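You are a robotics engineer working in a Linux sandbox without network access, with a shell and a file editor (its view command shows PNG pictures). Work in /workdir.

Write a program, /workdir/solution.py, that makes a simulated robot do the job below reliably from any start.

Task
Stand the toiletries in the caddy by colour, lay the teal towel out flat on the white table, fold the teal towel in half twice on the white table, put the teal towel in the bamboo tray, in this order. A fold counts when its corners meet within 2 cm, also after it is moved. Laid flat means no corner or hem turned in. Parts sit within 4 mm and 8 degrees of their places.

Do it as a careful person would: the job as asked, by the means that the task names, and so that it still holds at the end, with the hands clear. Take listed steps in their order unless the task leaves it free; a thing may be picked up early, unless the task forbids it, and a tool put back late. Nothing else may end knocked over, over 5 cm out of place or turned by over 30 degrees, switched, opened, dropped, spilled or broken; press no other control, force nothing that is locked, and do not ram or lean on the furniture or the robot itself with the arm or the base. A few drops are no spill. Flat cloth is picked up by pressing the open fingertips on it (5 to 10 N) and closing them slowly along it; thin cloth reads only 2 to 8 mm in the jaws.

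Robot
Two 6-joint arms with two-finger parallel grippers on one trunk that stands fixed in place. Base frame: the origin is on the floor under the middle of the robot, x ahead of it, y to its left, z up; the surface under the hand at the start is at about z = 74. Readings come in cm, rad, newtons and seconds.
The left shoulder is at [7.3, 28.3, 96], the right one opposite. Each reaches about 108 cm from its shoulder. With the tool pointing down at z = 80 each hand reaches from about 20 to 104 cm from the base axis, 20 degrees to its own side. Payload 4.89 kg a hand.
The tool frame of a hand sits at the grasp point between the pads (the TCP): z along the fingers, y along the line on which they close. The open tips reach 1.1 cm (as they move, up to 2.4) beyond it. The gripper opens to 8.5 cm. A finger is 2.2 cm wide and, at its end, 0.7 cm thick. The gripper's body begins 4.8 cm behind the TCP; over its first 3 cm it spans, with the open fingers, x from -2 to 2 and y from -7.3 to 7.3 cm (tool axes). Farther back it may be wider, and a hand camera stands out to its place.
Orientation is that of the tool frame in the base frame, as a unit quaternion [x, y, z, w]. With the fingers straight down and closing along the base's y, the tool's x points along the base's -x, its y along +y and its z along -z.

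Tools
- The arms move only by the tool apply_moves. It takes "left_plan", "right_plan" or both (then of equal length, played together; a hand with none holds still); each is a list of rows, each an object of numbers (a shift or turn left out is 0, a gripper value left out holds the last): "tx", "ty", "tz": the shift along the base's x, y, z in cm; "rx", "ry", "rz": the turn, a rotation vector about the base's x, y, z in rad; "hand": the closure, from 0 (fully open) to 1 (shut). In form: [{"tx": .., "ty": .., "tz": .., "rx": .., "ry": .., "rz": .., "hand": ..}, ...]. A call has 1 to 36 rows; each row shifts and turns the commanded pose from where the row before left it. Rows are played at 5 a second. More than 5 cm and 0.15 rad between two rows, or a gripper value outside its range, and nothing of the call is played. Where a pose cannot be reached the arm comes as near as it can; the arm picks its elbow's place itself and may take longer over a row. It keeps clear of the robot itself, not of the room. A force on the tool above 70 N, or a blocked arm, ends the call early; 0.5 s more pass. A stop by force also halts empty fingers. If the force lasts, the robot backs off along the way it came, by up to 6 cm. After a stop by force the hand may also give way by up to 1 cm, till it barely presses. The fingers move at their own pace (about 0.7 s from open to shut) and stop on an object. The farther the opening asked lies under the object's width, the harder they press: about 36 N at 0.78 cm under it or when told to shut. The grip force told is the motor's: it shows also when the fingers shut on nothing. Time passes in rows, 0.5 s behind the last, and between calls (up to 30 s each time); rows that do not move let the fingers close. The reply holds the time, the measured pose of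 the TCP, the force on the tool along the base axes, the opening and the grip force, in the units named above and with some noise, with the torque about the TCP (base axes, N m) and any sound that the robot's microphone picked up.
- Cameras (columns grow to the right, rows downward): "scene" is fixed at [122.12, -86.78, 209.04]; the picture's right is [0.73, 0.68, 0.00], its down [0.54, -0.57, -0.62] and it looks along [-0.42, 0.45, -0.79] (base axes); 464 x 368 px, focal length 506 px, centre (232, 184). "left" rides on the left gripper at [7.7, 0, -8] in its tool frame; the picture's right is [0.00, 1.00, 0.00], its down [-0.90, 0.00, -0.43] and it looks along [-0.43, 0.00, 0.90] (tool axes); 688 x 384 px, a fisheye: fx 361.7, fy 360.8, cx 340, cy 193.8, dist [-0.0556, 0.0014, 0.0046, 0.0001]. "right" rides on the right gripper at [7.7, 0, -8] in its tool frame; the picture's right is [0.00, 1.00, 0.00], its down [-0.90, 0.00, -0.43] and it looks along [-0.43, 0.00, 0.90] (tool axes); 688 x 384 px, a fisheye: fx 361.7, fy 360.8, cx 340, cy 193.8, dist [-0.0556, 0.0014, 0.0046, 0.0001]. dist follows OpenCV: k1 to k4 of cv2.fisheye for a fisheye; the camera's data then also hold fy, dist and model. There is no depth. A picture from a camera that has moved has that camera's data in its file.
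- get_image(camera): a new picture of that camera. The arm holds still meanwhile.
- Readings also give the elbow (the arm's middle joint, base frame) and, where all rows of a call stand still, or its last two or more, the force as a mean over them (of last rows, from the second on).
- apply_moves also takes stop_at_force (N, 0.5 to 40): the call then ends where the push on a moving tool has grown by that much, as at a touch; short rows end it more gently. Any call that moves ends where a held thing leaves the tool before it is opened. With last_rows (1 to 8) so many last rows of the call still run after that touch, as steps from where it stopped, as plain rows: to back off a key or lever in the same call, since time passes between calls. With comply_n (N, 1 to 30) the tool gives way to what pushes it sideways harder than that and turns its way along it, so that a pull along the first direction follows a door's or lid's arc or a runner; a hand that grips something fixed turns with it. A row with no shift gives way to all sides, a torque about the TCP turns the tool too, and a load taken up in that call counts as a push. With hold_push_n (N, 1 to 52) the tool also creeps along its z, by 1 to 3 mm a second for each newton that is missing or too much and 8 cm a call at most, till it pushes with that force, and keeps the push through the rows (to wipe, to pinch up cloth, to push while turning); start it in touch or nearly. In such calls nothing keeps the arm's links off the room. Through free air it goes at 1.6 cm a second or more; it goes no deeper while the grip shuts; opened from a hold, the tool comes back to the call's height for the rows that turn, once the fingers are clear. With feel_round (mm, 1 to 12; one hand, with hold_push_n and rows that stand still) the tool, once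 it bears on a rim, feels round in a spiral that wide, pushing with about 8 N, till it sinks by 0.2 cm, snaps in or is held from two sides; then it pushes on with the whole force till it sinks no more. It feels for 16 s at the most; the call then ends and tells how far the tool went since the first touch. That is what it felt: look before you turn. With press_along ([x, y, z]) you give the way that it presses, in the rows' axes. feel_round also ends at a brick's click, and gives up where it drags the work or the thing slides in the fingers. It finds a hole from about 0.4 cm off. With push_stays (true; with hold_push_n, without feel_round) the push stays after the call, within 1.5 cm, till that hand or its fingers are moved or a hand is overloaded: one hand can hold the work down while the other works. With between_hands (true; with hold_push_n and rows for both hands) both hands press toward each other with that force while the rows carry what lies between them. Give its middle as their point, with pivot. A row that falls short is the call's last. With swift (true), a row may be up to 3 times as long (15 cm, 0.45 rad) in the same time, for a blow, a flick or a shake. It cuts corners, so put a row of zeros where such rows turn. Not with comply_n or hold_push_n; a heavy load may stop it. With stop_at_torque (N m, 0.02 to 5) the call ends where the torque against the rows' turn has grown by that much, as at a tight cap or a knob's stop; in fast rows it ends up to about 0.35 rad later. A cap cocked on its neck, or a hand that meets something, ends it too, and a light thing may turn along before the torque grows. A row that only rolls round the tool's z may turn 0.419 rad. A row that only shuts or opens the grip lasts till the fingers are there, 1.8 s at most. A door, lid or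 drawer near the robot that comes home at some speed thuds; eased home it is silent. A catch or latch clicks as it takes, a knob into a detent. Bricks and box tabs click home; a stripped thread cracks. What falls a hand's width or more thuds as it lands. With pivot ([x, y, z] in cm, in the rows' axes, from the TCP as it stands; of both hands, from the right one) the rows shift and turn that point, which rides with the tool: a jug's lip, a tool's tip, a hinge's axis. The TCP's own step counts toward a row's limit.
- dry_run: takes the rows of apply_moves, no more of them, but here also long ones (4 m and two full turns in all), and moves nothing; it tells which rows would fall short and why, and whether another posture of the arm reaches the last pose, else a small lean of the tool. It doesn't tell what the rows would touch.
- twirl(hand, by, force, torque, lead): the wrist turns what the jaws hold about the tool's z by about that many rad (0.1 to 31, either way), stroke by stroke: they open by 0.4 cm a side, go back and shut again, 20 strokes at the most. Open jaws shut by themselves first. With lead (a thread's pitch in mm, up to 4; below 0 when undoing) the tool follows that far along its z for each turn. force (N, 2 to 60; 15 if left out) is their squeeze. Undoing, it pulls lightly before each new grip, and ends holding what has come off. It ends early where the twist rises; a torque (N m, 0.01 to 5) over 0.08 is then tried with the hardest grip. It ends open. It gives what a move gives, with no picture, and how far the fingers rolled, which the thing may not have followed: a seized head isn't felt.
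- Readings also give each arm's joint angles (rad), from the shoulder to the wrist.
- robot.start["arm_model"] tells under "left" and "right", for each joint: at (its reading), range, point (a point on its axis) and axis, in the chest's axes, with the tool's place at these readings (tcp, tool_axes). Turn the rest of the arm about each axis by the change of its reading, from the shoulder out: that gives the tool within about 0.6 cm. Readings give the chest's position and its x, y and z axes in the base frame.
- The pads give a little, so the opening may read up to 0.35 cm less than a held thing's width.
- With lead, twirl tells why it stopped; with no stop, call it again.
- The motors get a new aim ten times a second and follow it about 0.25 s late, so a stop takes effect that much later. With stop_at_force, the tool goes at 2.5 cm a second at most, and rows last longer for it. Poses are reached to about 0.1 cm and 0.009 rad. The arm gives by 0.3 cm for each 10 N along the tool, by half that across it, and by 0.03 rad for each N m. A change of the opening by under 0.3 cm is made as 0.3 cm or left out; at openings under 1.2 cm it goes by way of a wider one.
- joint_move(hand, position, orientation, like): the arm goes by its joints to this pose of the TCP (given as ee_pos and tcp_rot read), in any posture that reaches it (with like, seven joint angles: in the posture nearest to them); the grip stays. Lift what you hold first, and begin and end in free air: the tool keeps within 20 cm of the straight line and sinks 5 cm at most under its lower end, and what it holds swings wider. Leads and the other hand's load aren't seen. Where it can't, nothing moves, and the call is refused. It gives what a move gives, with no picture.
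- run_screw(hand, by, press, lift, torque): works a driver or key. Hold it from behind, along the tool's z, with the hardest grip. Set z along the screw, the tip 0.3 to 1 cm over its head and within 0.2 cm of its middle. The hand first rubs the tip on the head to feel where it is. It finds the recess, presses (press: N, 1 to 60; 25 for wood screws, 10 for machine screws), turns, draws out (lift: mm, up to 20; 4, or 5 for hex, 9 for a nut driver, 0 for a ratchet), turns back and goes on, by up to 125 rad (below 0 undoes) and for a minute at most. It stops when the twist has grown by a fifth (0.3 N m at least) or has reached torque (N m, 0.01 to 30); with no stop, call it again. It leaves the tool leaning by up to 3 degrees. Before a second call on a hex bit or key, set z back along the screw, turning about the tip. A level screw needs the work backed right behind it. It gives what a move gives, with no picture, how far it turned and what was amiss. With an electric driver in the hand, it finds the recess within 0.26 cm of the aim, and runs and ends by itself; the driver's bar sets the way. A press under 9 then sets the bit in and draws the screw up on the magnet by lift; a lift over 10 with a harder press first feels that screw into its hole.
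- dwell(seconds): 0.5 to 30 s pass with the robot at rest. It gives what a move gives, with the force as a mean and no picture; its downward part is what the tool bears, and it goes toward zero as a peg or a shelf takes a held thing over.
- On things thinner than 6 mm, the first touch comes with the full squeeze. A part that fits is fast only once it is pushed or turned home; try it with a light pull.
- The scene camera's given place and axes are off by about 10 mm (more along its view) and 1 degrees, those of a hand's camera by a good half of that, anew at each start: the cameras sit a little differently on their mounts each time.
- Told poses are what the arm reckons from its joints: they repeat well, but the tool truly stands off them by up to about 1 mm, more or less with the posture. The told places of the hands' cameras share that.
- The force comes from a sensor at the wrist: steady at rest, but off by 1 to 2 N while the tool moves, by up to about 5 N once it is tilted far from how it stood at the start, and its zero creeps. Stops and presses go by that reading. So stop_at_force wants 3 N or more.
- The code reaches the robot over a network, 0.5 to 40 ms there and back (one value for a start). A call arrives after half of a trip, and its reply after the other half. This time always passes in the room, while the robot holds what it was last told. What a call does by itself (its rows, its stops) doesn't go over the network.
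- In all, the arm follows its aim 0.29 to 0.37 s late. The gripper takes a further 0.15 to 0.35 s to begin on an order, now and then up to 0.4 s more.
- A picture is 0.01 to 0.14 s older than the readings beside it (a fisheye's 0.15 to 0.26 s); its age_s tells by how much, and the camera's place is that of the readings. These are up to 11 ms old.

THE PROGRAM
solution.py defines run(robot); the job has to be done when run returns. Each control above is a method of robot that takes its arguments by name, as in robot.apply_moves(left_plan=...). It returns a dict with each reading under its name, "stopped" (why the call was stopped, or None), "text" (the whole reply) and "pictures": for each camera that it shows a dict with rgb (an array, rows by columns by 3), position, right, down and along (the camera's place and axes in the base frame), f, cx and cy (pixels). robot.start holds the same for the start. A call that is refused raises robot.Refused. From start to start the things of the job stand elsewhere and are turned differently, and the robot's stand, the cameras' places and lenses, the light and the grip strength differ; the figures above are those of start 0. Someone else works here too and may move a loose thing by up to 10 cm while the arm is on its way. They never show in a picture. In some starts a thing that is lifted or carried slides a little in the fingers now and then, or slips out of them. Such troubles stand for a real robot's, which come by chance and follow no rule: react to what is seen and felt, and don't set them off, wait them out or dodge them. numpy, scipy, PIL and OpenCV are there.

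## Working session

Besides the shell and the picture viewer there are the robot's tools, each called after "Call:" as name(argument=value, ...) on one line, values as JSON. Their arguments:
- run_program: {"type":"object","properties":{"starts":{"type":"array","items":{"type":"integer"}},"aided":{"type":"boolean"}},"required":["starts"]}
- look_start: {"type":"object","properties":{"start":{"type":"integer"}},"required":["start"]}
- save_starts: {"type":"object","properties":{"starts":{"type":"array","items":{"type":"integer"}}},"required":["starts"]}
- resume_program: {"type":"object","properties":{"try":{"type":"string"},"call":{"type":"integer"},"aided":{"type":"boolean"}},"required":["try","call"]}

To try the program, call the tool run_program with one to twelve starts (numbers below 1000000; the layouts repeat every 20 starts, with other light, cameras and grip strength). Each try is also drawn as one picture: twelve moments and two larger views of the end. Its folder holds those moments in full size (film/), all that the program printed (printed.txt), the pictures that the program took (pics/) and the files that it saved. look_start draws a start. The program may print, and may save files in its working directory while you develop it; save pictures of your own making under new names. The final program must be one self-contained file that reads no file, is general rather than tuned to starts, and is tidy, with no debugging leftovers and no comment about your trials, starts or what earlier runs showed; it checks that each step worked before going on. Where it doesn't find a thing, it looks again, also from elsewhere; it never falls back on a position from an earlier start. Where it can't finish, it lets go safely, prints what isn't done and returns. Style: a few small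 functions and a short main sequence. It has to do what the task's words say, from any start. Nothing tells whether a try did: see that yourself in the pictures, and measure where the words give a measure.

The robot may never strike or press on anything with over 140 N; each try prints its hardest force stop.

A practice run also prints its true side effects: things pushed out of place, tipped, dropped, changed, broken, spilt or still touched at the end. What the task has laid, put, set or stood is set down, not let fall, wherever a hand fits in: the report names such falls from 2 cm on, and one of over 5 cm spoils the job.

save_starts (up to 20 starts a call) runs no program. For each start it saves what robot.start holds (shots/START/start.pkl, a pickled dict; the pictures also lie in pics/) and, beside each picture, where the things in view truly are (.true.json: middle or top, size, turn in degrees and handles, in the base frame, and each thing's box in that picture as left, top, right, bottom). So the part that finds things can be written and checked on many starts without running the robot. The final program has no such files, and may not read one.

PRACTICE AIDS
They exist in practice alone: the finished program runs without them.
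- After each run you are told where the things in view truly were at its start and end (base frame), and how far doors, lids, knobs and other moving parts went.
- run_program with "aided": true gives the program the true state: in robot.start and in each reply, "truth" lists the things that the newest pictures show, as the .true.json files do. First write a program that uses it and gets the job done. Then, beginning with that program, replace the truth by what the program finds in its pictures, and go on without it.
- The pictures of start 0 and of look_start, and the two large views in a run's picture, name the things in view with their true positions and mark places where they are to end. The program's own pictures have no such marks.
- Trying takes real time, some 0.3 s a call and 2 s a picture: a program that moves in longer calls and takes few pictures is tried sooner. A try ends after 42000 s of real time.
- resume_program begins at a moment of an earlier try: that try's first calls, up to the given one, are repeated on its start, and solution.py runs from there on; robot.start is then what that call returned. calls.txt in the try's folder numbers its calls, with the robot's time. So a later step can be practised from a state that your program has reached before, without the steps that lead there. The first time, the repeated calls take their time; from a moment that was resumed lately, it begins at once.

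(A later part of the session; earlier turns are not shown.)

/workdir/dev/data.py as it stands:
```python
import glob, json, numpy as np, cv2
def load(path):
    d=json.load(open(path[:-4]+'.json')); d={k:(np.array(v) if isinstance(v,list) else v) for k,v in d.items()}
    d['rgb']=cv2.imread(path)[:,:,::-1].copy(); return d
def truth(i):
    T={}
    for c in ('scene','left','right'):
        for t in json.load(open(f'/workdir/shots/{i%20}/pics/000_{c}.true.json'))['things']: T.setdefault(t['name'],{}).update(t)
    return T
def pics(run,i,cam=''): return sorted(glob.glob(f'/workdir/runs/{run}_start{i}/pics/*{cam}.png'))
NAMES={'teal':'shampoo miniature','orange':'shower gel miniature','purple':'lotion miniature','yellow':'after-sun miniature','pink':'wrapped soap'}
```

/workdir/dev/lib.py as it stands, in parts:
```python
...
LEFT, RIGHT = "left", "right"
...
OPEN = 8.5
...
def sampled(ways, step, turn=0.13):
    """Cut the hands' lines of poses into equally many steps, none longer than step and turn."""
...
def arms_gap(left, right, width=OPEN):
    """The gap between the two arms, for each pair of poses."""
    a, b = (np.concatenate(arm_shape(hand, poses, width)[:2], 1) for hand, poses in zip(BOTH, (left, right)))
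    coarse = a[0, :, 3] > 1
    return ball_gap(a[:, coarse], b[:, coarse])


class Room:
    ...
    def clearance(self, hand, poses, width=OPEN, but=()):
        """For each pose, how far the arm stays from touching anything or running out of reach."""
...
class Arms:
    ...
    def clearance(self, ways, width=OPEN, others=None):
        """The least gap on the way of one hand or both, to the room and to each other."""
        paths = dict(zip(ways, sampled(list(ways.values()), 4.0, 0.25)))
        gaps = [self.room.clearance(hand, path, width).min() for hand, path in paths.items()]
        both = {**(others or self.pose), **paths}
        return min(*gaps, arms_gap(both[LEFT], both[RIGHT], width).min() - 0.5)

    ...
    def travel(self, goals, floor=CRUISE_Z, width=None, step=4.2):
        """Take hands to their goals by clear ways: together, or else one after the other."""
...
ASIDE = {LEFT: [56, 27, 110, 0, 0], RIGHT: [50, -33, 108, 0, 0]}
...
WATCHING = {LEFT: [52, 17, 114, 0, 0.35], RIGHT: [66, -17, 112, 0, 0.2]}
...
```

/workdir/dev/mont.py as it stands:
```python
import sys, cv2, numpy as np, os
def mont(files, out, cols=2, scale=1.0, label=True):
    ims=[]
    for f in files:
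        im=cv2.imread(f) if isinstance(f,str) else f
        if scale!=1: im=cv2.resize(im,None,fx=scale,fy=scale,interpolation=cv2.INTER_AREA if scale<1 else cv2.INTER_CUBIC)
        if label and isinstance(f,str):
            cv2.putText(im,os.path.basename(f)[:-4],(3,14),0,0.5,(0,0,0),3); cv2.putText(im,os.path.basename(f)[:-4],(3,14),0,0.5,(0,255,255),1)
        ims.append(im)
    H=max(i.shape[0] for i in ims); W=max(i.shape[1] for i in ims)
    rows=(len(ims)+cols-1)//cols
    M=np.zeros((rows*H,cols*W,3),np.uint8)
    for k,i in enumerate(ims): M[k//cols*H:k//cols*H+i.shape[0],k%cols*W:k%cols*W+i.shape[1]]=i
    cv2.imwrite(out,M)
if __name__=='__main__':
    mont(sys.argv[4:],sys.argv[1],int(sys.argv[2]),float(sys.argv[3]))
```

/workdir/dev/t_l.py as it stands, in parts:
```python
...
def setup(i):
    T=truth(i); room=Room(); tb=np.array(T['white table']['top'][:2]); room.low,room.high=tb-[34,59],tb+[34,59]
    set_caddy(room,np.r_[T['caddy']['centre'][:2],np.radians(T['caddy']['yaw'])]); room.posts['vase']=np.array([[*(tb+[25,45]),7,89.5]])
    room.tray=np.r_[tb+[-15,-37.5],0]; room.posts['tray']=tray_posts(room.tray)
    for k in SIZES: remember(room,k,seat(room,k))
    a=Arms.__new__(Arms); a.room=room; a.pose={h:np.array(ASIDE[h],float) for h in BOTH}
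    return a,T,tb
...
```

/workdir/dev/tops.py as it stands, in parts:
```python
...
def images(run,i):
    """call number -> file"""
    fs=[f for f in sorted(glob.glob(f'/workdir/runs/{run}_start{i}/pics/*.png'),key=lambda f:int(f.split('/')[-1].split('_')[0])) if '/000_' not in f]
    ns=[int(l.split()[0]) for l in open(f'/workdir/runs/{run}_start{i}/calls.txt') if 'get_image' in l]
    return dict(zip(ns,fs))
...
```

```bash
cd /workdir; for i in 9 18; do echo == $i; awk '/SEEN/{exit} 1' runs/011_start$i/log.txt | grep -vE "load|away|caddy|cal |seated|down" | cut -c1-130 | head -60; done
```

```text
== 9
45/72    both 0.52 True [0.07 0.04 0.  ]
45/72 yellow [0.07 0.04 0.  ] gap 1.6 [42.87 18.24 78.2  -0.79  0.2 ] [33.81 39.91 79.   -0.79  0.2 ] 2.8
48/75    over 0.39 [ 0.07 -0.01  0.  ]
50/81    grip 2.81 2.8
73/122    both 0.61 True [0.   0.05 0.  ]
73/122 purple [0.   0.05 0.  ] gap 1.6 [65.3   3.95 78.2  -0.79  0.  ] [35.23 35.14 79.   -0.79  0.  ] 3.0
76/125    over 0.54 [-0.   -0.02  0.  ]
78/132    grip 3.0 3.0
79/134 !! stopped stopped in row 8 (left hand): the held thing left the tool; the commanded pose is now the measured one
88/150    both 0.73 False [-0.06  0.    0.  ] tilt90
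88/150 purple lies [-0.06  0.    0.  ] tilt90 gap 1.6 [61.97 -3.   75.14 -2.02  0.8 ] [63.    9.   77.4  -2.   -0.77]
91/155    over 0.73 [-0.05  0.03  0.  ] tilt90
93/162    grip 2.97 3.0
94/167 !! stopped stopped in row 27 (left hand): the held thing left the tool; the commanded pose is now the measured one
103/184    both 0.59 True [0.04 0.   0.  ]
103/184 purple [0.04 0.   0.  ] gap 1.6 [62.84  8.7  78.2  -0.79  0.  ] [35.23 35.14 79.   -0.79  0.  ] 3.0
106/187    over 0.53 [ 0.05 -0.03  0.  ]
108/193    grip 2.97 3.0
131/235    both 0.64 True [ 0.03 -0.05  0.  ]
131/235 orange [ 0.03 -0.05  0.  ] gap 1.6 [47.33 28.15 78.2  -0.79  0.  ] [36.64 30.32 79.   -0.79  0.  ] 3.2
134/238    over 0.67 [ 0.04 -0.07  0.  ]
136/245    grip 3.14 3.2
159/286    both 0.65 True [-0.01  0.01  0.  ]
159/286 teal [-0.01  0.01  0.  ] gap 1.6 [63.49 26.81 78.2  -1.05  0.  ] [38.07 25.53 79.   -1.05  0.  ] 3.6
162/289    over 0.61 [ 0.02 -0.02  0.  ]
164/296    grip 3.46 3.6
165/297 !! stopped stopped in row 5 (left hand): the held thing left the tool; the commanded pose is now the measured one
174/313    both 0.66 True [0.03 0.03 0.  ]
174/313 teal [0.03 0.03 0.  ] gap 1.6 [63.63 26.83 78.2  -1.05  0.  ] [38.07 25.53 79.   -1.05  0.  ] 3.6
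177/316    over 0.63 [0.01 0.01 0.  ]
179/323    grip 3.53 3.6
180/324 !! stopped stopped in row 4 (left hand): the held thing left the tool; the commanded pose is now the measured one
189/340    both 0.69 True [0.09 0.   0.  ]
189/340 teal [0.09 0.   0.  ] gap 1.6 [64.49 26.6  78.2  -1.05  0.  ] [38.07 25.53 79.   -1.05  0.  ] 3.6
192/343    over 0.7 [ 0.08 -0.02  0.  ]
194/350    grip 3.46 3.6
217/393    both 0.63 True [0.01 0.   0.  ]
217/393 pink [0.01 0.   0.  ] gap 1.6 [63.31 33.5  78.2  -2.61  0.4 ] [32.42 44.73 79.   -1.28  0.4 ] 4.8
220/398    over 0.58 [0.09 0.08 0.  ]
222/405    grip 4.85 4.8
268/464    cloth 2 295 0.74
271/468    cloth 3 294 0.9
== 18
45/77    both 0.08 False [ 0.39 -1.2  -0.9 ]
45/77    both 0.54 True [-0.04  0.12  0.  ]
45/77 pink [-0.04  0.12  0.  ] gap 1.6 [74.76 24.62 78.2  -0.57  0.2 ] [45.41 47.3  79.   -1.59  0.2 ] 4.8
48/81    over 0.53 [-0.07  0.12  0.  ]
50/87    grip 4.84 4.8
51/89 !! stopped stopped in row 5 (left hand): the held thing left the tool; the commanded pose is now the measured one
60/107    both 0.14 False [ 0.4  -1.22 -0.9 ]
60/107    both 0.54 True [-0.08  0.13  0.  ]
60/107 pink [-0.08  0.13  0.  ] gap 1.6 [75.32 24.93 78.2  -0.48  0.2 ] [45.41 47.3  79.   -1.59  0.2 ] 4.8
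63/111    over 0.56 [-0.11  0.12  0.  ]
65/117    grip 4.87 4.8
125/200    both 0.63 True [-0.06  0.01  0.  ]
125/200 yellow [-0.06  0.01  0.  ] gap 1.6 [41.24 17.11 78.2  -1.31  0.  ] [45.35 42.27 79.   -1.31  0.  ] 2.8
128/204    over 0.54 [-0.04 -0.07  0.  ]
130/211    grip 2.75 2.8
131/212 !! stopped stopped in row 5 (left hand): the held thing left the tool; the commanded pose is now the measured one
139/228    both 0.69 False [-0.04  0.16 -0.  ] tilt90
139/228 yellow lies [-0.04  0.16 -0.  ] tilt90 gap 1.6 [43.22 12.68 75.14 -1.13  0.8 ] [56.    9.   77.4  -1.5  -0.77]
142/233    over 0.72 [-0.02  0.13 -0.  ] tilt90
144/239    grip 2.81 2.8
154/266    both 0.67 True [-0.03  0.03  0.  ]
154/266 yellow [-0.03  0.03  0.  ] gap 1.6 [55.97  9.23 78.2  -1.31  0.  ] [45.35 42.27 79.   -1.31  0.  ] 2.8
157/269    over 0.59 [-0.03 -0.06  0.  ]
159/276    grip 2.75 2.8
182/322    both 0.64 True [-0.01  0.08  0.  ]
182/322 purple [-0.01  0.08  0.  ] gap 1.6 [68.69  8.48 78.2  -1.05  0.  ] [45.27 37.27 79.   -1.05  0.  ] 3.0
185/325    over 0.71 [0.03 0.02 0.  ]
187/332    grip 2.93 3.0
188/334 !! stopped stopped in row 6 (left hand): the held thing left the tool; the commanded pose is now the measured one
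197/351    both 0.81 False [0.01 0.07 0.  ] tilt90
197/351 purple lies [0.01 0.07 0.  ] tilt90 gap 1.6 [75.18 12.91 74.98 -2.55 -0.6 ] [77.    2.   77.4  -3.    0.97]
200/356    over 0.62 [0.14 0.14 0.  ] tilt90
202/363    grip 2.96 3.0
203/368 !! stopped stopped in row 21 (left hand): the held thing left the tool; the commanded pose is now the measured one
212/386    both 0.82 False [ 0.05 -0.02  0.  ] tilt90
212/386 purple lies [ 0.05 -0.02  0.  ] tilt90 gap -3.91 [80.77  5.01 74.9   0.17  0.4 ] [77.   -5.   77.4   0.   -1.17]
213/389 TROUBLE a move was cut short (the arm fell short)
218/394    cloth 2 306 0.8
```

```bash
cd /workdir; for i in 10 12 14 16 18 19; do echo == $i; awk '/SEEN/{f=1} f' runs/011_start$i/log.txt | grep -vE "cloth|holds|  plan|drift|pinch|widths|mid|down|File|\^|travel|raise|Trace|_run|tray plan" | sed 's/np.float64//g; s/array//g; s/stopped in row//' | cut -c1-210; done
```

```text
== 10
538/784 SEEN [[33.9, -3.4, 74.5], [34.6, -14.9, 74.3], [37.7, -26.2, 76.3], [36.6, -3.6, 78.3]] 0.28 79.2 305 None
556/829 SEEN [[58.8, -5.5, 74.3], [41.0, 0.2, 74.4], [48.8, -0.3, 75.0], [70.6, 5.0, 74.4]] 0.4 77.6 445 None
569/862    stretch 23.62 24.81 3.1  8 (left hand): the force on the tool changed by as much as was asked; the commanded pose now lies on the row's line, as far along as the tool got
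579/883 SEEN [[51.6, 7.6, 74.5], [53.1, -20.1, 74.4], [62.7, -17.5, 75.1], [64.4, 9.6, 75.9]] 0.62 76.2 701 None
592/913    stretch 24.43 25.12 3.95  6 (left hand): the force on the tool changed by as much as was asked; the commanded pose now lies on the row's line, as far along as the tool got
602/935 SEEN [[29.0, 10.3, 75.3], [26.9, -16.6, 74.8], [67.7, -18.5, 74.4], [68.2, 9.3, 74.3]] 0.99 75.6 1115 [41.01 27.67 39.28 26.75]
615/968    stretch 24.64 25.25 2.95  6 (left hand): the force on the tool changed by as much as was asked; the commanded pose now lies on the row's line, as far along as the tool got
625/994 SEEN [[35.7, 10.9, 75.0], [35.2, -16.6, 74.7], [75.7, -17.5, 74.3], [76.6, 10.0, 74.3]] 1.0 75.5 1129 [40.29 27.23 40.69 27.61]
625/994 STYLE X 2.3 3.4
625/994    fold plans [(1.0), (1.0)]
642/1029    at [([72.88,  8.54, 75.35,  1.55, -0.  ]), ([ 72.09, -15.77,  75.39,   1.56,  -0.  ])] [0.39, 0.35]
646/1038    moved [[40.8, -0.4], [40.2, 0.5], [-0.9, 0.3], [-1.4, 0.3]] now [[-0.1, -0.3], [-0.7, -26.9], [-1.3, -27.2], [-1.4, 0.3]] z [74.4 74.8 74.3 74.3]
651/1045 FOLD1 [[76.5, 9.7, 74.4], [75.4, -16.9, 74.8], [74.8, -17.2, 74.3], [75.2, 10.3, 74.3]] 0.5 75.8 563 [20.34 26.67 19.91 27.84]
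651/1045    fold plans [(0.2), (0.2)]
662/1064 !! stopped  2 (right hand): the held thing left the tool; the commanded pose is now the measured one
671/1076 FOLD2 [[76.5, 9.5, 74.4], [75.4, -17.5, 74.8], [74.7, -17.4, 74.3], [75.2, 10.1, 74.3]] 0.5 75.8 567 [20.48 26.93 20.36 27.42]
671/1076    fold plans [(0.2), (0.2)]
682/1100 !! stopped  2 (right hand): the held thing left the tool; the commanded pose is now the measured one
691/1114 FOLD2 [[77.0, 8.5, 74.4], [75.7, -17.7, 75.0], [75.2, -17.8, 74.3], [75.7, 9.1, 74.3]] 0.5 75.8 566 [20.65 26.06 20.54 27.29]
691/1114    fold plans [(0.2), (0.2)]
702/1138 !! stopped  2 (left hand): the held thing left the tool; the commanded pose is now the measured one
711/1151 FOLD2 [[77.0, 8.4, 74.4], [75.5, -18.2, 74.9], [75.1, -18.3, 74.3], [75.6, 9.0, 74.3]] 0.5 75.8 569 [20.28 26.54 20.67 27.47]
711/1151 wall 1837
== 12
230/373 SEEN [[43.4, 6.6, 74.6], [39.3, -4.0, 74.4], [37.2, -15.6, 74.6], [48.4, 4.4, 78.3]] 0.28 80.8 294 None
248/419 SEEN [[78.0, -20.6, 74.6], [62.6, -10.3, 74.3], [42.6, 14.2, 75.2], [66.4, 1.7, 74.6]] 0.48 76.6 527 None
261/455    stretch 23.03 23.99 2.05  7 (right hand): the force on the tool changed by as much as was asked; the commanded pose now lies on the row's line, as far along as the tool got
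274/479 SEEN [[46.5, -16.2, 74.3], [47.9, 11.6, 74.3], [87.6, 10.5, 74.5], [86.6, -16.6, 75.0]] 0.96 75.5 1098 [40.23 27.04 39.68 27.51]
287/510    stretch 24.32 25.1 2.95  7 (left hand): the force on the tool changed by as much as was asked; the commanded pose now lies on the row's line, as far along as the tool got
297/535 SEEN [[38.2, -16.2, 74.3], [38.3, 11.0, 74.3], [79.2, 11.5, 74.3], [79.5, -16.1, 74.3]] 1.0 74.8 1136 [41.12 27.63 40.82 27.05]
297/535 STYLE X 1.0 3.4
297/535    fold plans [(1.0), (1.0)]
314/568    at [([77.01, 10.02, 75.25,  1.57,  0.01]), ([ 77.24, -14.53,  75.35,   1.57,  -0.01])] [0.61, 0.65]
318/573    moved [[42.0, -0.1], [41.6, -0.0], [-0.4, 0.0], [-0.4, -0.1]] now [[0.7, 0.1], [0.6, 27.4], [-0.5, 27.6], [-0.4, -0.1]] z [75.6 75.5 74.3 74.3]
323/579 FOLD1 [[80.2, -16.0, 75.6], [79.9, 11.3, 75.5], [78.8, 11.5, 74.3], [79.1, -16.2, 74.3]] 0.5 75.8 584 [21.28 27.27 21.04 27.68]
323/579    fold plans [(0.1), (-0.0)]
340/611    at [([60.88,  9.46, 75.33,  0.01, -0.15]), ([78.94,  9.15, 75.3 ,  0.01, -0.  ])] [0.32, 0.65]
344/616    moved [[26.6, 1.2], [-1.6, -0.1], [-1.7, -0.1], [7.4, 12.0]] now [[-0.9, -0.1], [-1.8, -1.2], [-1.7, -0.1], [-20.3, 11.8]] z [75.7 75.2 74.3 74.3]
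349/621 FOLD2 [[78.9, 10.6, 75.7], [80.0, 9.7, 75.2], [78.9, 9.8, 74.3], [67.1, -8.9, 74.3]] 0.3 78.5 330 None
349/621    not a rectangle [([59.1, -2.4], (1.88)), ([67.3, -8.3], (1.79)), ([78.1, -4.3], (1.35)), ([79.8, -1.9], (1.68)), ([79.7, 10.3], (1.93)), ([59.5, 10.4], (1.84))]
359/645    lifted [[73.4, 8.6, 96.2], [75.4, 8.6, 96.7], [88.6, 5.1, 74.3], [74.8, -7.3, 74.4]] 0.21 99.1 None None
374/672 TRAY [[56.8, -28.3, 77.3], [58.1, -29.3, 76.7], [52.7, -14.0, 74.3], [52.7, -24.2, 76.5]] 0.38 78.0 427 None
374/672 wall 1236
== 14
623/923 SEEN [[44.8, 0.8, 74.5], [38.9, -7.9, 74.7], [33.7, -19.9, 74.4], [48.7, -2.3, 80.0]] 0.28 80.0 297 None
641/968 SEEN [[45.0, -14.2, 74.3], [63.7, -15.0, 74.8], [73.7, 22.7, 76.5], [57.8, 1.1, 77.7]] 0.55 77.7 601 None
654/1000    stretch 36.03 38.09 2.76  12 (right hand): the force on the tool changed by as much as was asked; the commanded pose now lies on the row's line, as far along as the tool got
664/1018 SEEN [[47.7, -19.8, 74.3], [74.3, -26.4, 74.5], [84.2, 13.5, 74.3], [60.3, 19.9, 74.3]] 0.96 76.6 1088 None
677/1046    stretch 38.21 38.91 3.5  7 (left hand): the force on the tool changed by as much as was asked; the commanded pose now lies on the row's line, as far along as the tool got
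687/1069 SEEN [[37.8, -20.0, 74.4], [63.5, -26.5, 74.4], [74.1, 13.7, 74.3], [47.6, 20.1, 74.3]] 1.0 75.3 1128 [26.02 41.65 27.14 41.52]
700/1096    stretch 38.55 39.28 2.65  7 (left hand): the force on the tool changed by as much as was asked; the commanded pose now lies on the row's line, as far along as the tool got
710/1115 SEEN [[47.9, -19.9, 74.4], [74.5, -26.2, 74.4], [84.2, 13.9, 74.3], [58.7, 20.1, 74.3]] 1.0 75.4 1125 [27.18 41.2  25.96 41.3 ]
723/1142    stretch 38.23 38.82 3.59  7 (right hand): the force on the tool changed by as much as was asked; the commanded pose now lies on the row's line, as far along as the tool got
733/1161 SEEN [[37.1, -19.8, 74.4], [63.5, -26.7, 74.3], [74.2, 13.5, 74.3], [47.9, 19.9, 74.3]] 1.0 75.0 1132 [27.08 41.65 26.79 41.29]
733/1161 STYLE X 1.5 4.6
733/1161    fold plans [(1.4), (1.0)]
750/1191    at [([48.52, 16.26, 75.35, -0.24, -0.  ]), ([71.72, 10.75, 75.43, -0.24, -0.  ])] [0.41, 0.41]
754/1202    moved [[40.7, 0.1], [41.7, 0.5], [-0.8, -0.4], [-1.0, 0.3]] now [[-1.1, 27.3], [0.1, 0.4], [-0.8, -0.4], [-1.6, 27.3]] z [75.6 75.5 74.3 74.3]
759/1207 FOLD1 [[47.5, 19.5, 75.6], [73.8, 13.7, 75.5], [74.4, 12.6, 74.3], [47.4, 19.0, 74.3]] 0.52 75.7 571 [20.51 27.32 21.04 27.89]
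759/1207    fold plans [(1.0), (1.1)]
776/1242    at [([70.56, 12.89, 75.35, -1.8 , -0.  ]), ([67.1 , -4.25, 75.8 ,  1.34, -0.  ])] [0.41, 0.55]
780/1250    moved [[25.6, 0.3], [-2.6, 0.6], [-2.6, 0.8], [6.3, -12.0]] now [[-2.1, 1.4], [-3.4, 1.5], [-2.6, 0.8], [-21.5, -11.4]] z [75.5 75.  74.3 74.3]
785/1256 FOLD2 [[72.6, 14.4, 75.5], [71.4, 14.8, 75.0], [72.0, 13.9, 74.3], [51.0, 6.0, 74.3]] 0.3 77.9 342 None
785/1256    not a rectangle [([57.0, -4.3], (1.89)), ([69.3, -5.6], (1.74)), ([72.8, 14.3], (1.81)), ([57.5, 15.0], (2.33)), ([51.5, 5.9], (1.77))]
795/1280    lifted [[76.3, 10.2, 94.6], [74.6, 6.3, 90.2], [74.8, 16.6, 74.3], [60.0, -1.5, 74.3]] 0.2 99.5 None None
811/1312 TRAY [[60.0, -34.4, 75.5], [59.1, -34.9, 74.9], [55.2, -41.7, 74.8], [30.4, -40.1, 77.0]] 0.34 79.2 377 None
811/1312 wall 1914
== 16
185/325 SEEN [[45.8, 17.0, 74.5], [41.6, 7.5, 74.6], [41.2, -7.9, 74.9], [50.1, 14.2, 79.8]] 0.26 79.8 290 None
206/374 SEEN [[71.3, -0.6, 74.4], [52.3, 5.5, 74.3], [59.7, 0.9, 75.0], [78.8, 13.4, 74.3]] 0.43 79.3 470 None
219/405    stretch 24.18 25.34 2.45  8 (right hand): the force on the tool changed by as much as was asked; the commanded pose now lies on the row's line, as far along as the tool got
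232/430 SEEN [[62.4, 10.8, 74.7], [60.8, -16.8, 74.3], [72.0, -16.8, 75.0], [73.8, 10.2, 75.2]] 0.62 76.5 702 [25.23 27.89 24.24 27.49]
245/460    stretch 24.23 24.69 2.8  6 (left hand): the force on the tool changed by as much as was asked; the commanded pose now lies on the row's line, as far along as the tool got
255/480 SEEN [[39.0, 11.0, 75.2], [37.7, -16.2, 75.0], [77.9, -16.9, 74.3], [78.2, 11.0, 74.3]] 0.97 76.2 1115 [40.27 27.68 39.26 27.25]
268/510    stretch 24.61 25.3 2.9  6 (left hand): the force on the tool changed by as much as was asked; the commanded pose now lies on the row's line, as far along as the tool got
281/539 SEEN [[46.0, 12.1, 74.9], [45.4, -15.5, 74.9], [86.2, -16.5, 74.3], [86.9, 10.7, 74.4]] 1.0 75.2 1133 [40.89 27.28 40.89 27.33]
281/539 STYLE X 2.3 3.4
281/539    fold plans [(1.0), (1.0)]
298/577    at [([83.29,  9.43, 75.38,  1.55,  0.  ]), ([ 82.81, -14.82,  75.4 ,   1.54,   0.  ])] [0.56, 0.35]
302/584    moved [[40.9, -0.4], [41.2, 0.4], [-0.9, 0.1], [-1.6, 0.3]] now [[0.0, 0.0], [0.3, -26.8], [-0.9, -27.1], [-1.6, 0.3]] z [74.7 74.4 74.3 74.3]
310/594 FOLD1 [[86.9, 10.7, 74.7], [86.6, -16.1, 74.4], [85.3, -16.4, 74.3], [85.3, 11.0, 74.3]] 0.51 75.8 567 [20.34 27.01 19.88 28.1 ]
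310/594    fold plans [(-1.9), -inf]
321/616 !! stopped  2 (left hand): the held thing left the tool; the commanded pose is now the measured one
333/632 FOLD2 [[87.1, 10.4, 74.6], [85.8, -16.2, 74.9], [85.7, -16.5, 74.3], [85.5, 10.8, 74.3]] 0.51 76.3 569 [20.75 26.46 20.34 27.55]
333/632    fold plans [(-1.6), -inf]
350/665    at [([68.2 ,  7.64, 75.68,  0.02, -0.31]), ([85.55,  6.75, 75.39,  0.01, -0.15])] [0.0, 0.45]
354/673    moved [[-1.4, -0.5], [27.2, -0.1], [6.5, 9.6], [-0.9, -0.5]] now [[-1.8, -2.1], [0.2, -0.6], [-20.8, 9.2], [-0.9, -0.5]] z [74.7 75.3 74.3 74.3]
362/682 FOLD2 [[87.6, 9.0, 74.7], [86.1, 11.0, 75.3], [76.1, -9.9, 74.3], [86.0, 9.9, 74.3]] 0.31 78.8 343 None
362/682    not a rectangle [([67.0, -2.4], (1.97)), ([76.3, -9.5], (1.76)), ([85.1, -6.5], (1.95)), ([87.9, -2.1], (2.1)), ([86.6, 11.0], (1.99)), ([67.1, 9.5], (1.79))]
370/692 TRAY [[87.6, 9.0, 74.7], [86.1, 11.0, 75.3], [76.1, -9.9, 74.3], [86.0, 9.9, 74.3]] 0.31 78.8 342 None
370/692 wall 1428
== 18
218/394 SEEN [[43.7, 0.8, 74.5], [41.0, -10.1, 74.5], [40.0, -21.0, 74.6], [45.9, -1.0, 79.2]] 0.28 80.0 306 None
236/438 SEEN [[75.1, -22.5, 74.3], [69.0, -17.8, 75.4], [40.0, 11.1, 74.3], [53.4, -0.2, 74.3]] 0.52 76.9 571 None
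249/466    stretch 44.39 49.38 1.5 None
259/486 SEEN [[71.5, -28.8, 75.2], [63.5, -14.6, 74.3], [69.9, 22.3, 75.7], [52.6, 5.5, 74.3]] 0.46 76.9 503 None
272/516    stretch 21.48 22.25 2.4  7 (left hand): the force on the tool changed by as much as was asked; the commanded pose now lies on the row's line, as far along as the tool got
285/540 SEEN [[75.2, -26.4, 74.3], [66.7, -3.4, 74.3], [35.5, 0.6, 75.2], [34.0, -26.4, 74.5]] 0.93 77.6 1054 None
298/574    stretch 37.84 39.41 3.25  10 (left hand): the force on the tool changed by as much as was asked; the commanded pose now lies on the row's line, as far along as the tool got
308/592 SEEN [[39.4, -24.4, 74.3], [65.9, -24.5, 74.6], [65.9, 17.1, 74.3], [39.0, 16.3, 74.3]] 0.99 75.2 1123 [26.28 41.54 26.88 41.03]
321/623    stretch 38.46 39.45 3.2  8 (right hand): the force on the tool changed by as much as was asked; the commanded pose now lies on the row's line, as far along as the tool got
331/642 SEEN [[43.8, -24.5, 74.3], [70.1, -24.7, 74.9], [70.5, 15.9, 74.3], [43.7, 16.7, 74.3]] 0.99 75.3 1115 [26.07 40.67 26.7  41.08]
344/674    stretch 38.09 39.14 3.25  8 (right hand): the force on the tool changed by as much as was asked; the commanded pose now lies on the row's line, as far along as the tool got
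354/691 SEEN [[39.1, -24.1, 74.3], [65.8, -24.6, 74.8], [65.5, 16.4, 74.3], [39.0, 16.8, 74.3]] 0.99 75.3 1123 [26.32 41.23 26.48 41.27]
367/722    stretch 37.99 39.57 3.05  10 (left hand): the force on the tool changed by as much as was asked; the commanded pose now lies on the row's line, as far along as the tool got
377/740 SEEN [[43.8, -24.3, 74.3], [69.8, -24.9, 74.3], [70.6, 15.9, 74.3], [43.6, 17.0, 74.3]] 0.99 75.6 1117 [25.86 40.81 26.89 41.29]
390/772    stretch 38.2 39.42 2.65  8 (right hand): the force on the tool changed by as much as was asked; the commanded pose now lies on the row's line, as far along as the tool got
395/789 wall 1467
== 19
205/363 SEEN [[38.1, -2.3, 74.6], [33.4, -11.2, 74.7], [27.9, -25.6, 74.3], [42.5, -6.1, 80.1]] 0.28 80.1 299 None
223/405 SEEN [[42.5, -10.7, 74.3], [58.4, -15.3, 74.4], [82.4, 17.6, 75.1], [65.6, -2.6, 74.9]] 0.47 77.4 510 None
236/443    stretch 36.12 37.44 3.03  10 (left hand): the force on the tool changed by as much as was asked; the commanded pose now lies on the row's line, as far along as the tool got
249/465 SEEN [[44.7, -18.2, 74.6], [68.4, -31.6, 74.3], [87.6, 4.3, 74.4], [62.1, 1.9, 74.9]] 0.87 77.6 970 None
262/501    stretch 24.02 25.12 3.62  8 (right hand): the force on the tool changed by as much as was asked; the commanded pose now lies on the row's line, as far along as the tool got
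272/521 SEEN [[32.9, -0.7, 74.8], [39.6, -27.1, 74.6], [79.3, -17.1, 74.3], [72.4, 9.8, 74.3]] 1.0 74.8 1134 [40.82 27.75 40.87 27.12]
272/521 STYLE Y 1.0 3.4
272/521    fold plans [(1.4), (1.4)]
282/538 !! stopped  8 (right hand): the held thing left the tool; the commanded pose is now the measured one
<run_path>.Trouble: a move was cut short (the arm fell short)

286/546 wall 871
```

```bash
cd /workdir/dev; python3 - <<'E'
import sys; sys.path.insert(0,'/workdir/dev')
from tops import *
ims=[]
for i,lo,hi in ((12,324,345),(14,760,781)):
    im=images('011',i); ks=[k for k in sorted(im) if lo<k<hi]; print([(k,im[k].split('/')[-1]) for k in ks])
    ims+=[cv2.resize(cv2.imread(im[k])[:,60:630],None,fx=0.66,fy=0.66) for k in ks][:5]
    im=images('011',i); k=[k for k in sorted(im) if k>hi]
    ims+=[cv2.resize(cv2.imread(im[j])[:,60:630],None,fx=0.66,fy=0.66) for j in k[:2]]+[ims[-1]*0]
mont(ims,'m.png',4)
E
for i in 12 14; do grep -E "pinch|mid" ../runs/011_start$i/log.txt | tail -4 | cut -c1-220; done
```

```text
[(326, '369_left.png'), (328, '371_right.png'), (337, '381_left.png'), (340, '384_left.png'), (344, '388_left.png')]
[(762, '821_left.png'), (764, '824_right.png'), (773, '833_left.png'), (776, '836_left.png'), (780, '840_left.png')]
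311/563    mid [[60.1, -16.1, 90.2], [59.9, 11.2, 90.3], [78.1, 11.5, 74.3], [78.4, -16.2, 74.3]] 0.55 91.6 None None
333/602    pinch {'left': (array([ 61.37, -15.22,  74.73,   0.01,  -0.14]), 0.8), 'right': (array([ 79.17, -14.72,  74.65,   0.01,  -0.  ]), 0.68)}
337/607    mid [[79.6, -1.5, 86.1], [79.9, 10.2, 75.5], [78.8, 10.4, 74.3], [70.1, -13.5, 74.3]] 0.35 86.2 None None
355/640    pinch {'right': (array([78.71,  1.19, 75.01, -1.57, -0.  ]), 0.8)}
747/1186    mid [[42.5, 0.8, 90.3], [68.7, -5.6, 90.1], [74.2, 11.8, 74.3], [47.4, 18.5, 74.3]] 0.56 91.6 None None
769/1233    pinch {'left': (array([48.85, 17.7 , 74.52, -1.8 , -0.  ]), 0.44), 'right': (array([44.59,  0.35, 74.6 ,  1.34, -0.  ]), 0.59)}
773/1238    mid [[61.0, 16.6, 84.5], [72.1, 14.0, 75.5], [72.7, 13.1, 74.3], [48.2, 9.1, 74.3]] 0.34 86.1 None None
791/1276    pinch {'right': (array([70.64,  5.18, 74.94,  1.51,  0.  ]), 0.67)}
```

View /workdir/dev/m.png

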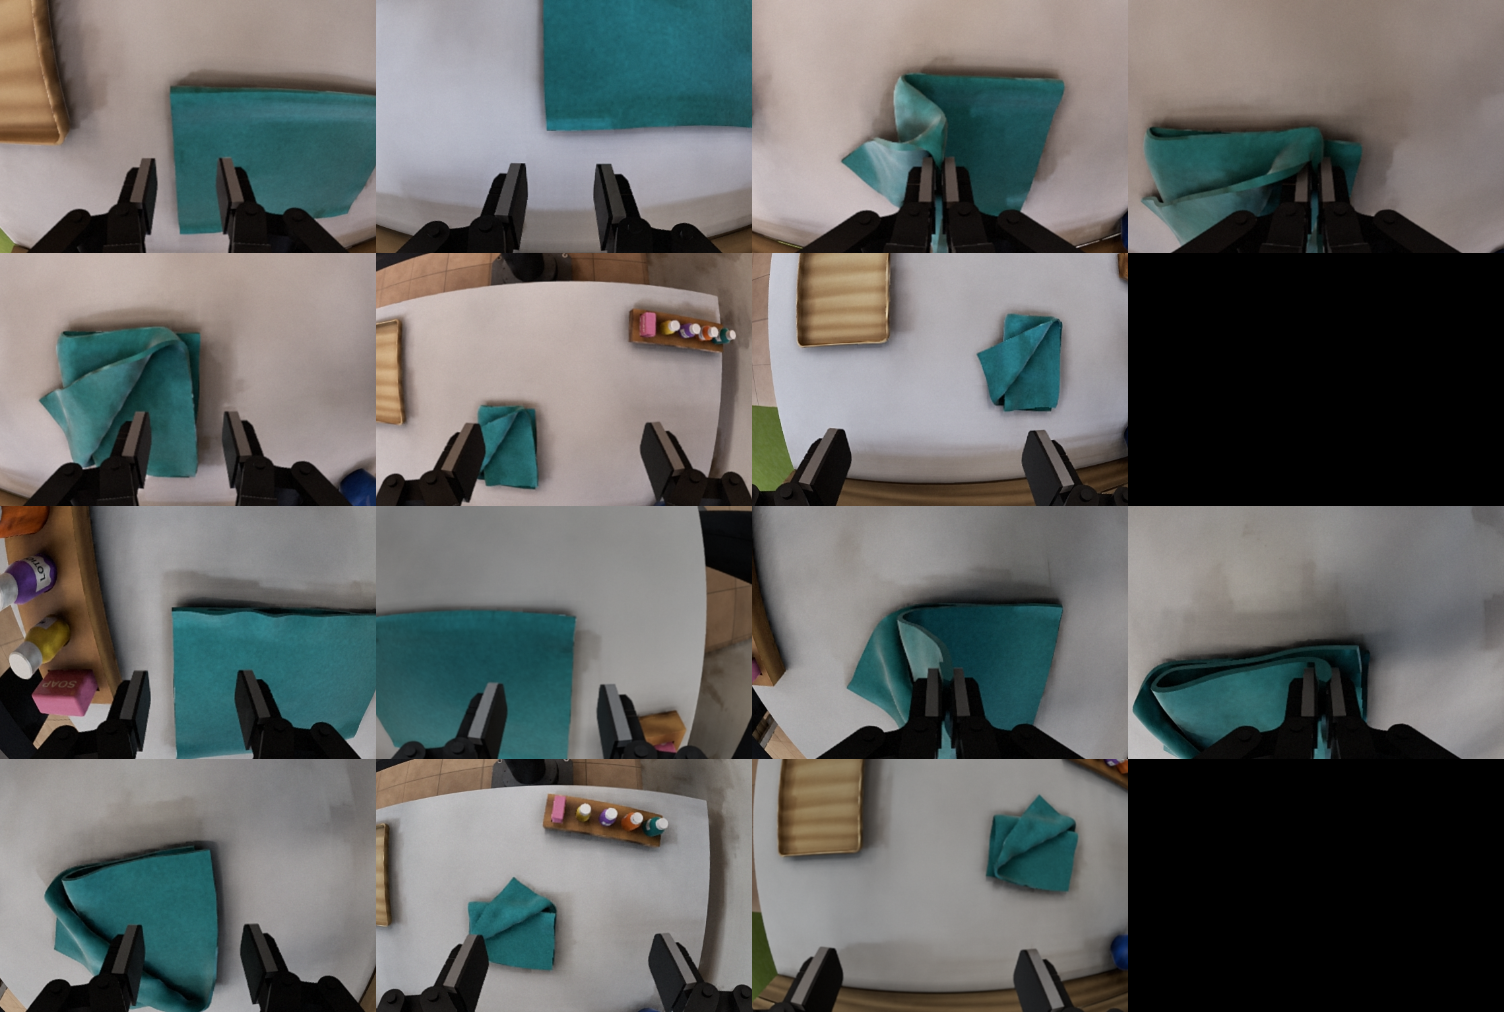

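```bash
cd /workdir/dev; tail -22 ../runs/011_start19/log.txt | grep -E "pinch|drift|stopped|fold" | cut -c1-220; for i in 10 16; do grep -E "pinch" ../runs/011_start$i/log.txt | tail -3 | cut -c1-200; done; for i in 8 11 15; do grep -E "  plan" ../runs/011_start$i/log.txt | tail -1 | cut -c1-250; tail -1 ../runs/011_start$i/calls.txt;  done; cat > t_f.py <<'E'
import sys; sys.path.insert(0,'/workdir/dev')
import lib; lib.log=lambda *a: None
from t_l import *
for i,R in ((9,[66.7,23.3,83.5,1.0,0]),(13,[62.6,26.4,83.5,1.3,0]),(17,[61.4,20.4,83.5,1.8,0])):
    a,T,tb=setup(i); a.pose[RIGHT]=np.array(R); a.reply={'left_gripper_width':4.6,'right_gripper_width':5}
    def mv(ways,step,width):
        P=sampled([np.vstack([a.pose[h],ways[h]]) for h in ways],step); P=dict(zip(ways,P)); b={**a.pose,**P}
        print(i,list(ways),arms_gap(b[LEFT],b[RIGHT]).round(1)[:12])
        for h in ways: a.pose[h]=P[h][-1]
    a.move=mv; a.travel(WATCHING,width=OPEN)
E
python3 t_f.py; grep -rhi "dry_run" /workdir/dev/*.py /workdir/runs/00[1-5]*/printed.txt | head -5 | cut -c1-400
```

```text
272/521    fold plans [np.float64(1.4), np.float64(1.4)]
277/527    drift [(array([-0., -0.]), np.float64(4.78542947769165)), (array([-0., -0.]), np.float64(0.7434374690055847))]
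282/538 !! stopped stopped in row 8 (right hand): the held thing left the tool; the commanded pose is now the measured one
282/538    pinch {'left': (array([ 40.73, -25.73,  74.37,   0.24,  -0.  ]), 0.81), 'right': (array([ 77.57, -16.6 ,  74.47,   0.25,  -0.  ]), 0.84)}
    raise Trouble(f"a move was cut short ({stopped})")
661/1062    pinch {'right': (array([ 57.25, -14.67,  74.81,   0.01,  -0.31]), 0.0), 'left': (array([ 74.37, -14.64,  74.65,   0.01,  -0.01]), 0.82)}
681/1099    pinch {'right': (array([ 57.13, -14.54,  74.83,  -0.02,  -0.3 ]), 0.0), 'left': (array([ 74.4 , -15.07,  74.65,  -0.01,   0.  ]), 0.62)}
701/1137    pinch {'left': (array([ 57.34, -15.16,  74.67,  -0.01,  -0.15]), 0.0), 'right': (array([ 74.65, -15.34,  74.58,  -0.  ,   0.14]), 0.0)}
291/566    pinch {'left': (array([48.39, 10.39, 74.48,  1.55,  0.  ]), 0.56), 'right': (array([ 47.68, -13.92,  74.41,   1.54,  -0.  ]), 0.61)}
320/615    pinch {'left': (array([ 68.09, -13.86,  74.8 ,   0.02,  -0.3 ]), 0.0), 'right': (array([ 85.38, -13.95,  74.74,   0.01,  -0.15]), 0.77)}
343/657    pinch {'left': (array([ 68.23, -13.99,  74.78,   0.02,  -0.3 ]), 0.56), 'right': (array([ 85.61, -13.71,  74.72,   0.01,  -0.15]), 0.45)}
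149/289    plan [[74.1, -17.3], [40.5, 13.6]] 24 {'right': [[74.1, -17.3, 86.9, -0.7, 0.0], [78.8, 19.0, 100.4, 0.0, -0.6], [78.8, -15.0, 74.9, 0.0, 0.0]], 'left': [[40.5, 13.6, 86.9, -0.7, 0.0], [33.2, 19.0, 100.4, 0.0, 0.0], [33.2, -15.0, 74.9, 0.0
168 342.2 s apply_moves
1681/2311    plan [[68.8, -13.6], [38.4, 15.9]] 24 {'right': [[68.8, -13.6, 86.9, -0.8, 0.0], [79.7, 9.5, 100.4, 0.0, -0.6], [79.7, -19.5, 74.9, 0.0, 0.0]], 'left': [[38.4, 15.9, 86.9, -0.8, 0.0], [37.3, 9.5, 100.4, 0.0, 0.0], [37.3, -19.5, 74.9, 0.0
1700 2356.7 s apply_moves
253/480    plan [[55.3, -1.9]] 46.37 {'right': [[55.3, -1.9, 86.9, -0.7, 0.0], [81.0, -31.5, 122.8, -1.0, -0.6], [52.8, 17.3, 74.9, -1.0, 0.0]]}
267 520.7 s apply_moves
9 ['left', 'right'] [ 2.1 -0.3 -1.2  0.7  2.8  5.   7.2  9.6 10.8 12.  13.6 15.5]
13 ['left', 'right'] [ 0.2 -2.9 -4.6 -2.8 -1.   1.4  4.   6.5  8.3  9.7 11.7 14.1]
17 ['left', 'right'] [ 0.8 -0.6 -1.6 -0.1  1.1  2.5  4.1  5.8  7.5  9.4 10.4 11.4]
    print(robot.dry_run(left_plan=[{'tx': 30}, {'tx': 30}]))
```

```bash
cd /workdir/dev; cat > t_f.py <<'E'
import sys; sys.path.insert(0,'/workdir/dev')
import lib; lib.log=lambda *a: None
from t_l import *
for i,L,R in ((8,[33.2,-15,83.5,0,0],[78.8,-15,83.5,0,0]),(11,[37.3,-19.5,83.5,0,0],[79.7,-19.5,83.5,0,0]),(19,[40.7,-25.7,83.5,.24,0],[77.6,-16.6,83.5,.25,0]),(15,ASIDE[LEFT],[52.8,17.3,83.5,-1,0]),(9,ASIDE[LEFT],[66.7,23.3,83.5,1.0,0]),(13,ASIDE[LEFT],[62.6,26.4,83.5,1.3,0])):
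    a,T,tb=setup(i); a.pose={LEFT:np.array(L,float),RIGHT:np.array(R,float)}; a.reply={'left_gripper_width':4.6,'right_gripper_width':5}
    def mv(ways,step,width):
        P=sampled([np.vstack([a.pose[h],ways[h]]) for h in ways],step); P=dict(zip(ways,P)); b={**a.pose,**P}
        print(i,list(ways),arms_gap(b[LEFT],b[RIGHT]).round(1)[:16], [a.room.clearance(h,P[h]).min().round(1) for h in P])
        for h in ways: a.pose[h]=P[h][-1]
    a.move=mv; a.travel(WATCHING,width=OPEN)
E
python3 t_f.py; for i in 8 11 19; do tail -2 ../runs/011_start$i/calls.txt; done; grep -n -B2 -A3 dry_run x0.py base0.py 2>/dev/null| head -20; grep -rh -i -A3 "would" ../runs/00[2-5]*/printed.txt | head -8 | cut -c1-500
```

```text
8 ['left', 'right'] [ 3.1  1.8 -0.2  2.2  5.4  9.1 13.  16.1 16.  16.6 17.8 19.6 21.1 21.3 22.2] [np.float64(6.8), np.float64(6.7)]
11 ['left', 'right'] [ 3.4  1.4 -0.5  2.1  5.4  9.1 13.1 14.3 14.7 15.7 17.2 19.2 20.7 21.2 22.2] [np.float64(4.7), np.float64(6.7)]
19 ['left', 'right'] [ 4.7  3.5  1.6  3.4  6.   9.   8.9  8.9  9.9 11.7 14.2 17.1 18.7 20.2 22.2] [np.float64(2.9), np.float64(6.7)]
15 ['left', 'right'] [ 0.8 -1.  -1.2  0.4  2.7  4.9  7.3  8.3  9.7 11.6 14.  16.6 18.5 20.3 22.2] [np.float64(8.7), np.float64(6.7)]
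9 ['left', 'right'] [ 2.1 -0.3 -1.2  0.7  2.8  5.   7.2  9.6 10.8 12.  13.6 15.5 17.5 19.7 22.2] [np.float64(5.9), np.float64(-0.9)]
13 ['left', 'right'] [ 0.2 -2.9 -4.6 -2.8 -1.   1.4  4.   6.5  8.3  9.7 11.7 14.1 16.6 19.2 22.2] [np.float64(5.9), np.float64(-0.5)]
167 340.7 s apply_moves
168 342.2 s apply_moves
1699 2355.2 s apply_moves
1700 2356.7 s apply_moves
285 544.5 s apply_moves
286 546.1 s apply_moves
```

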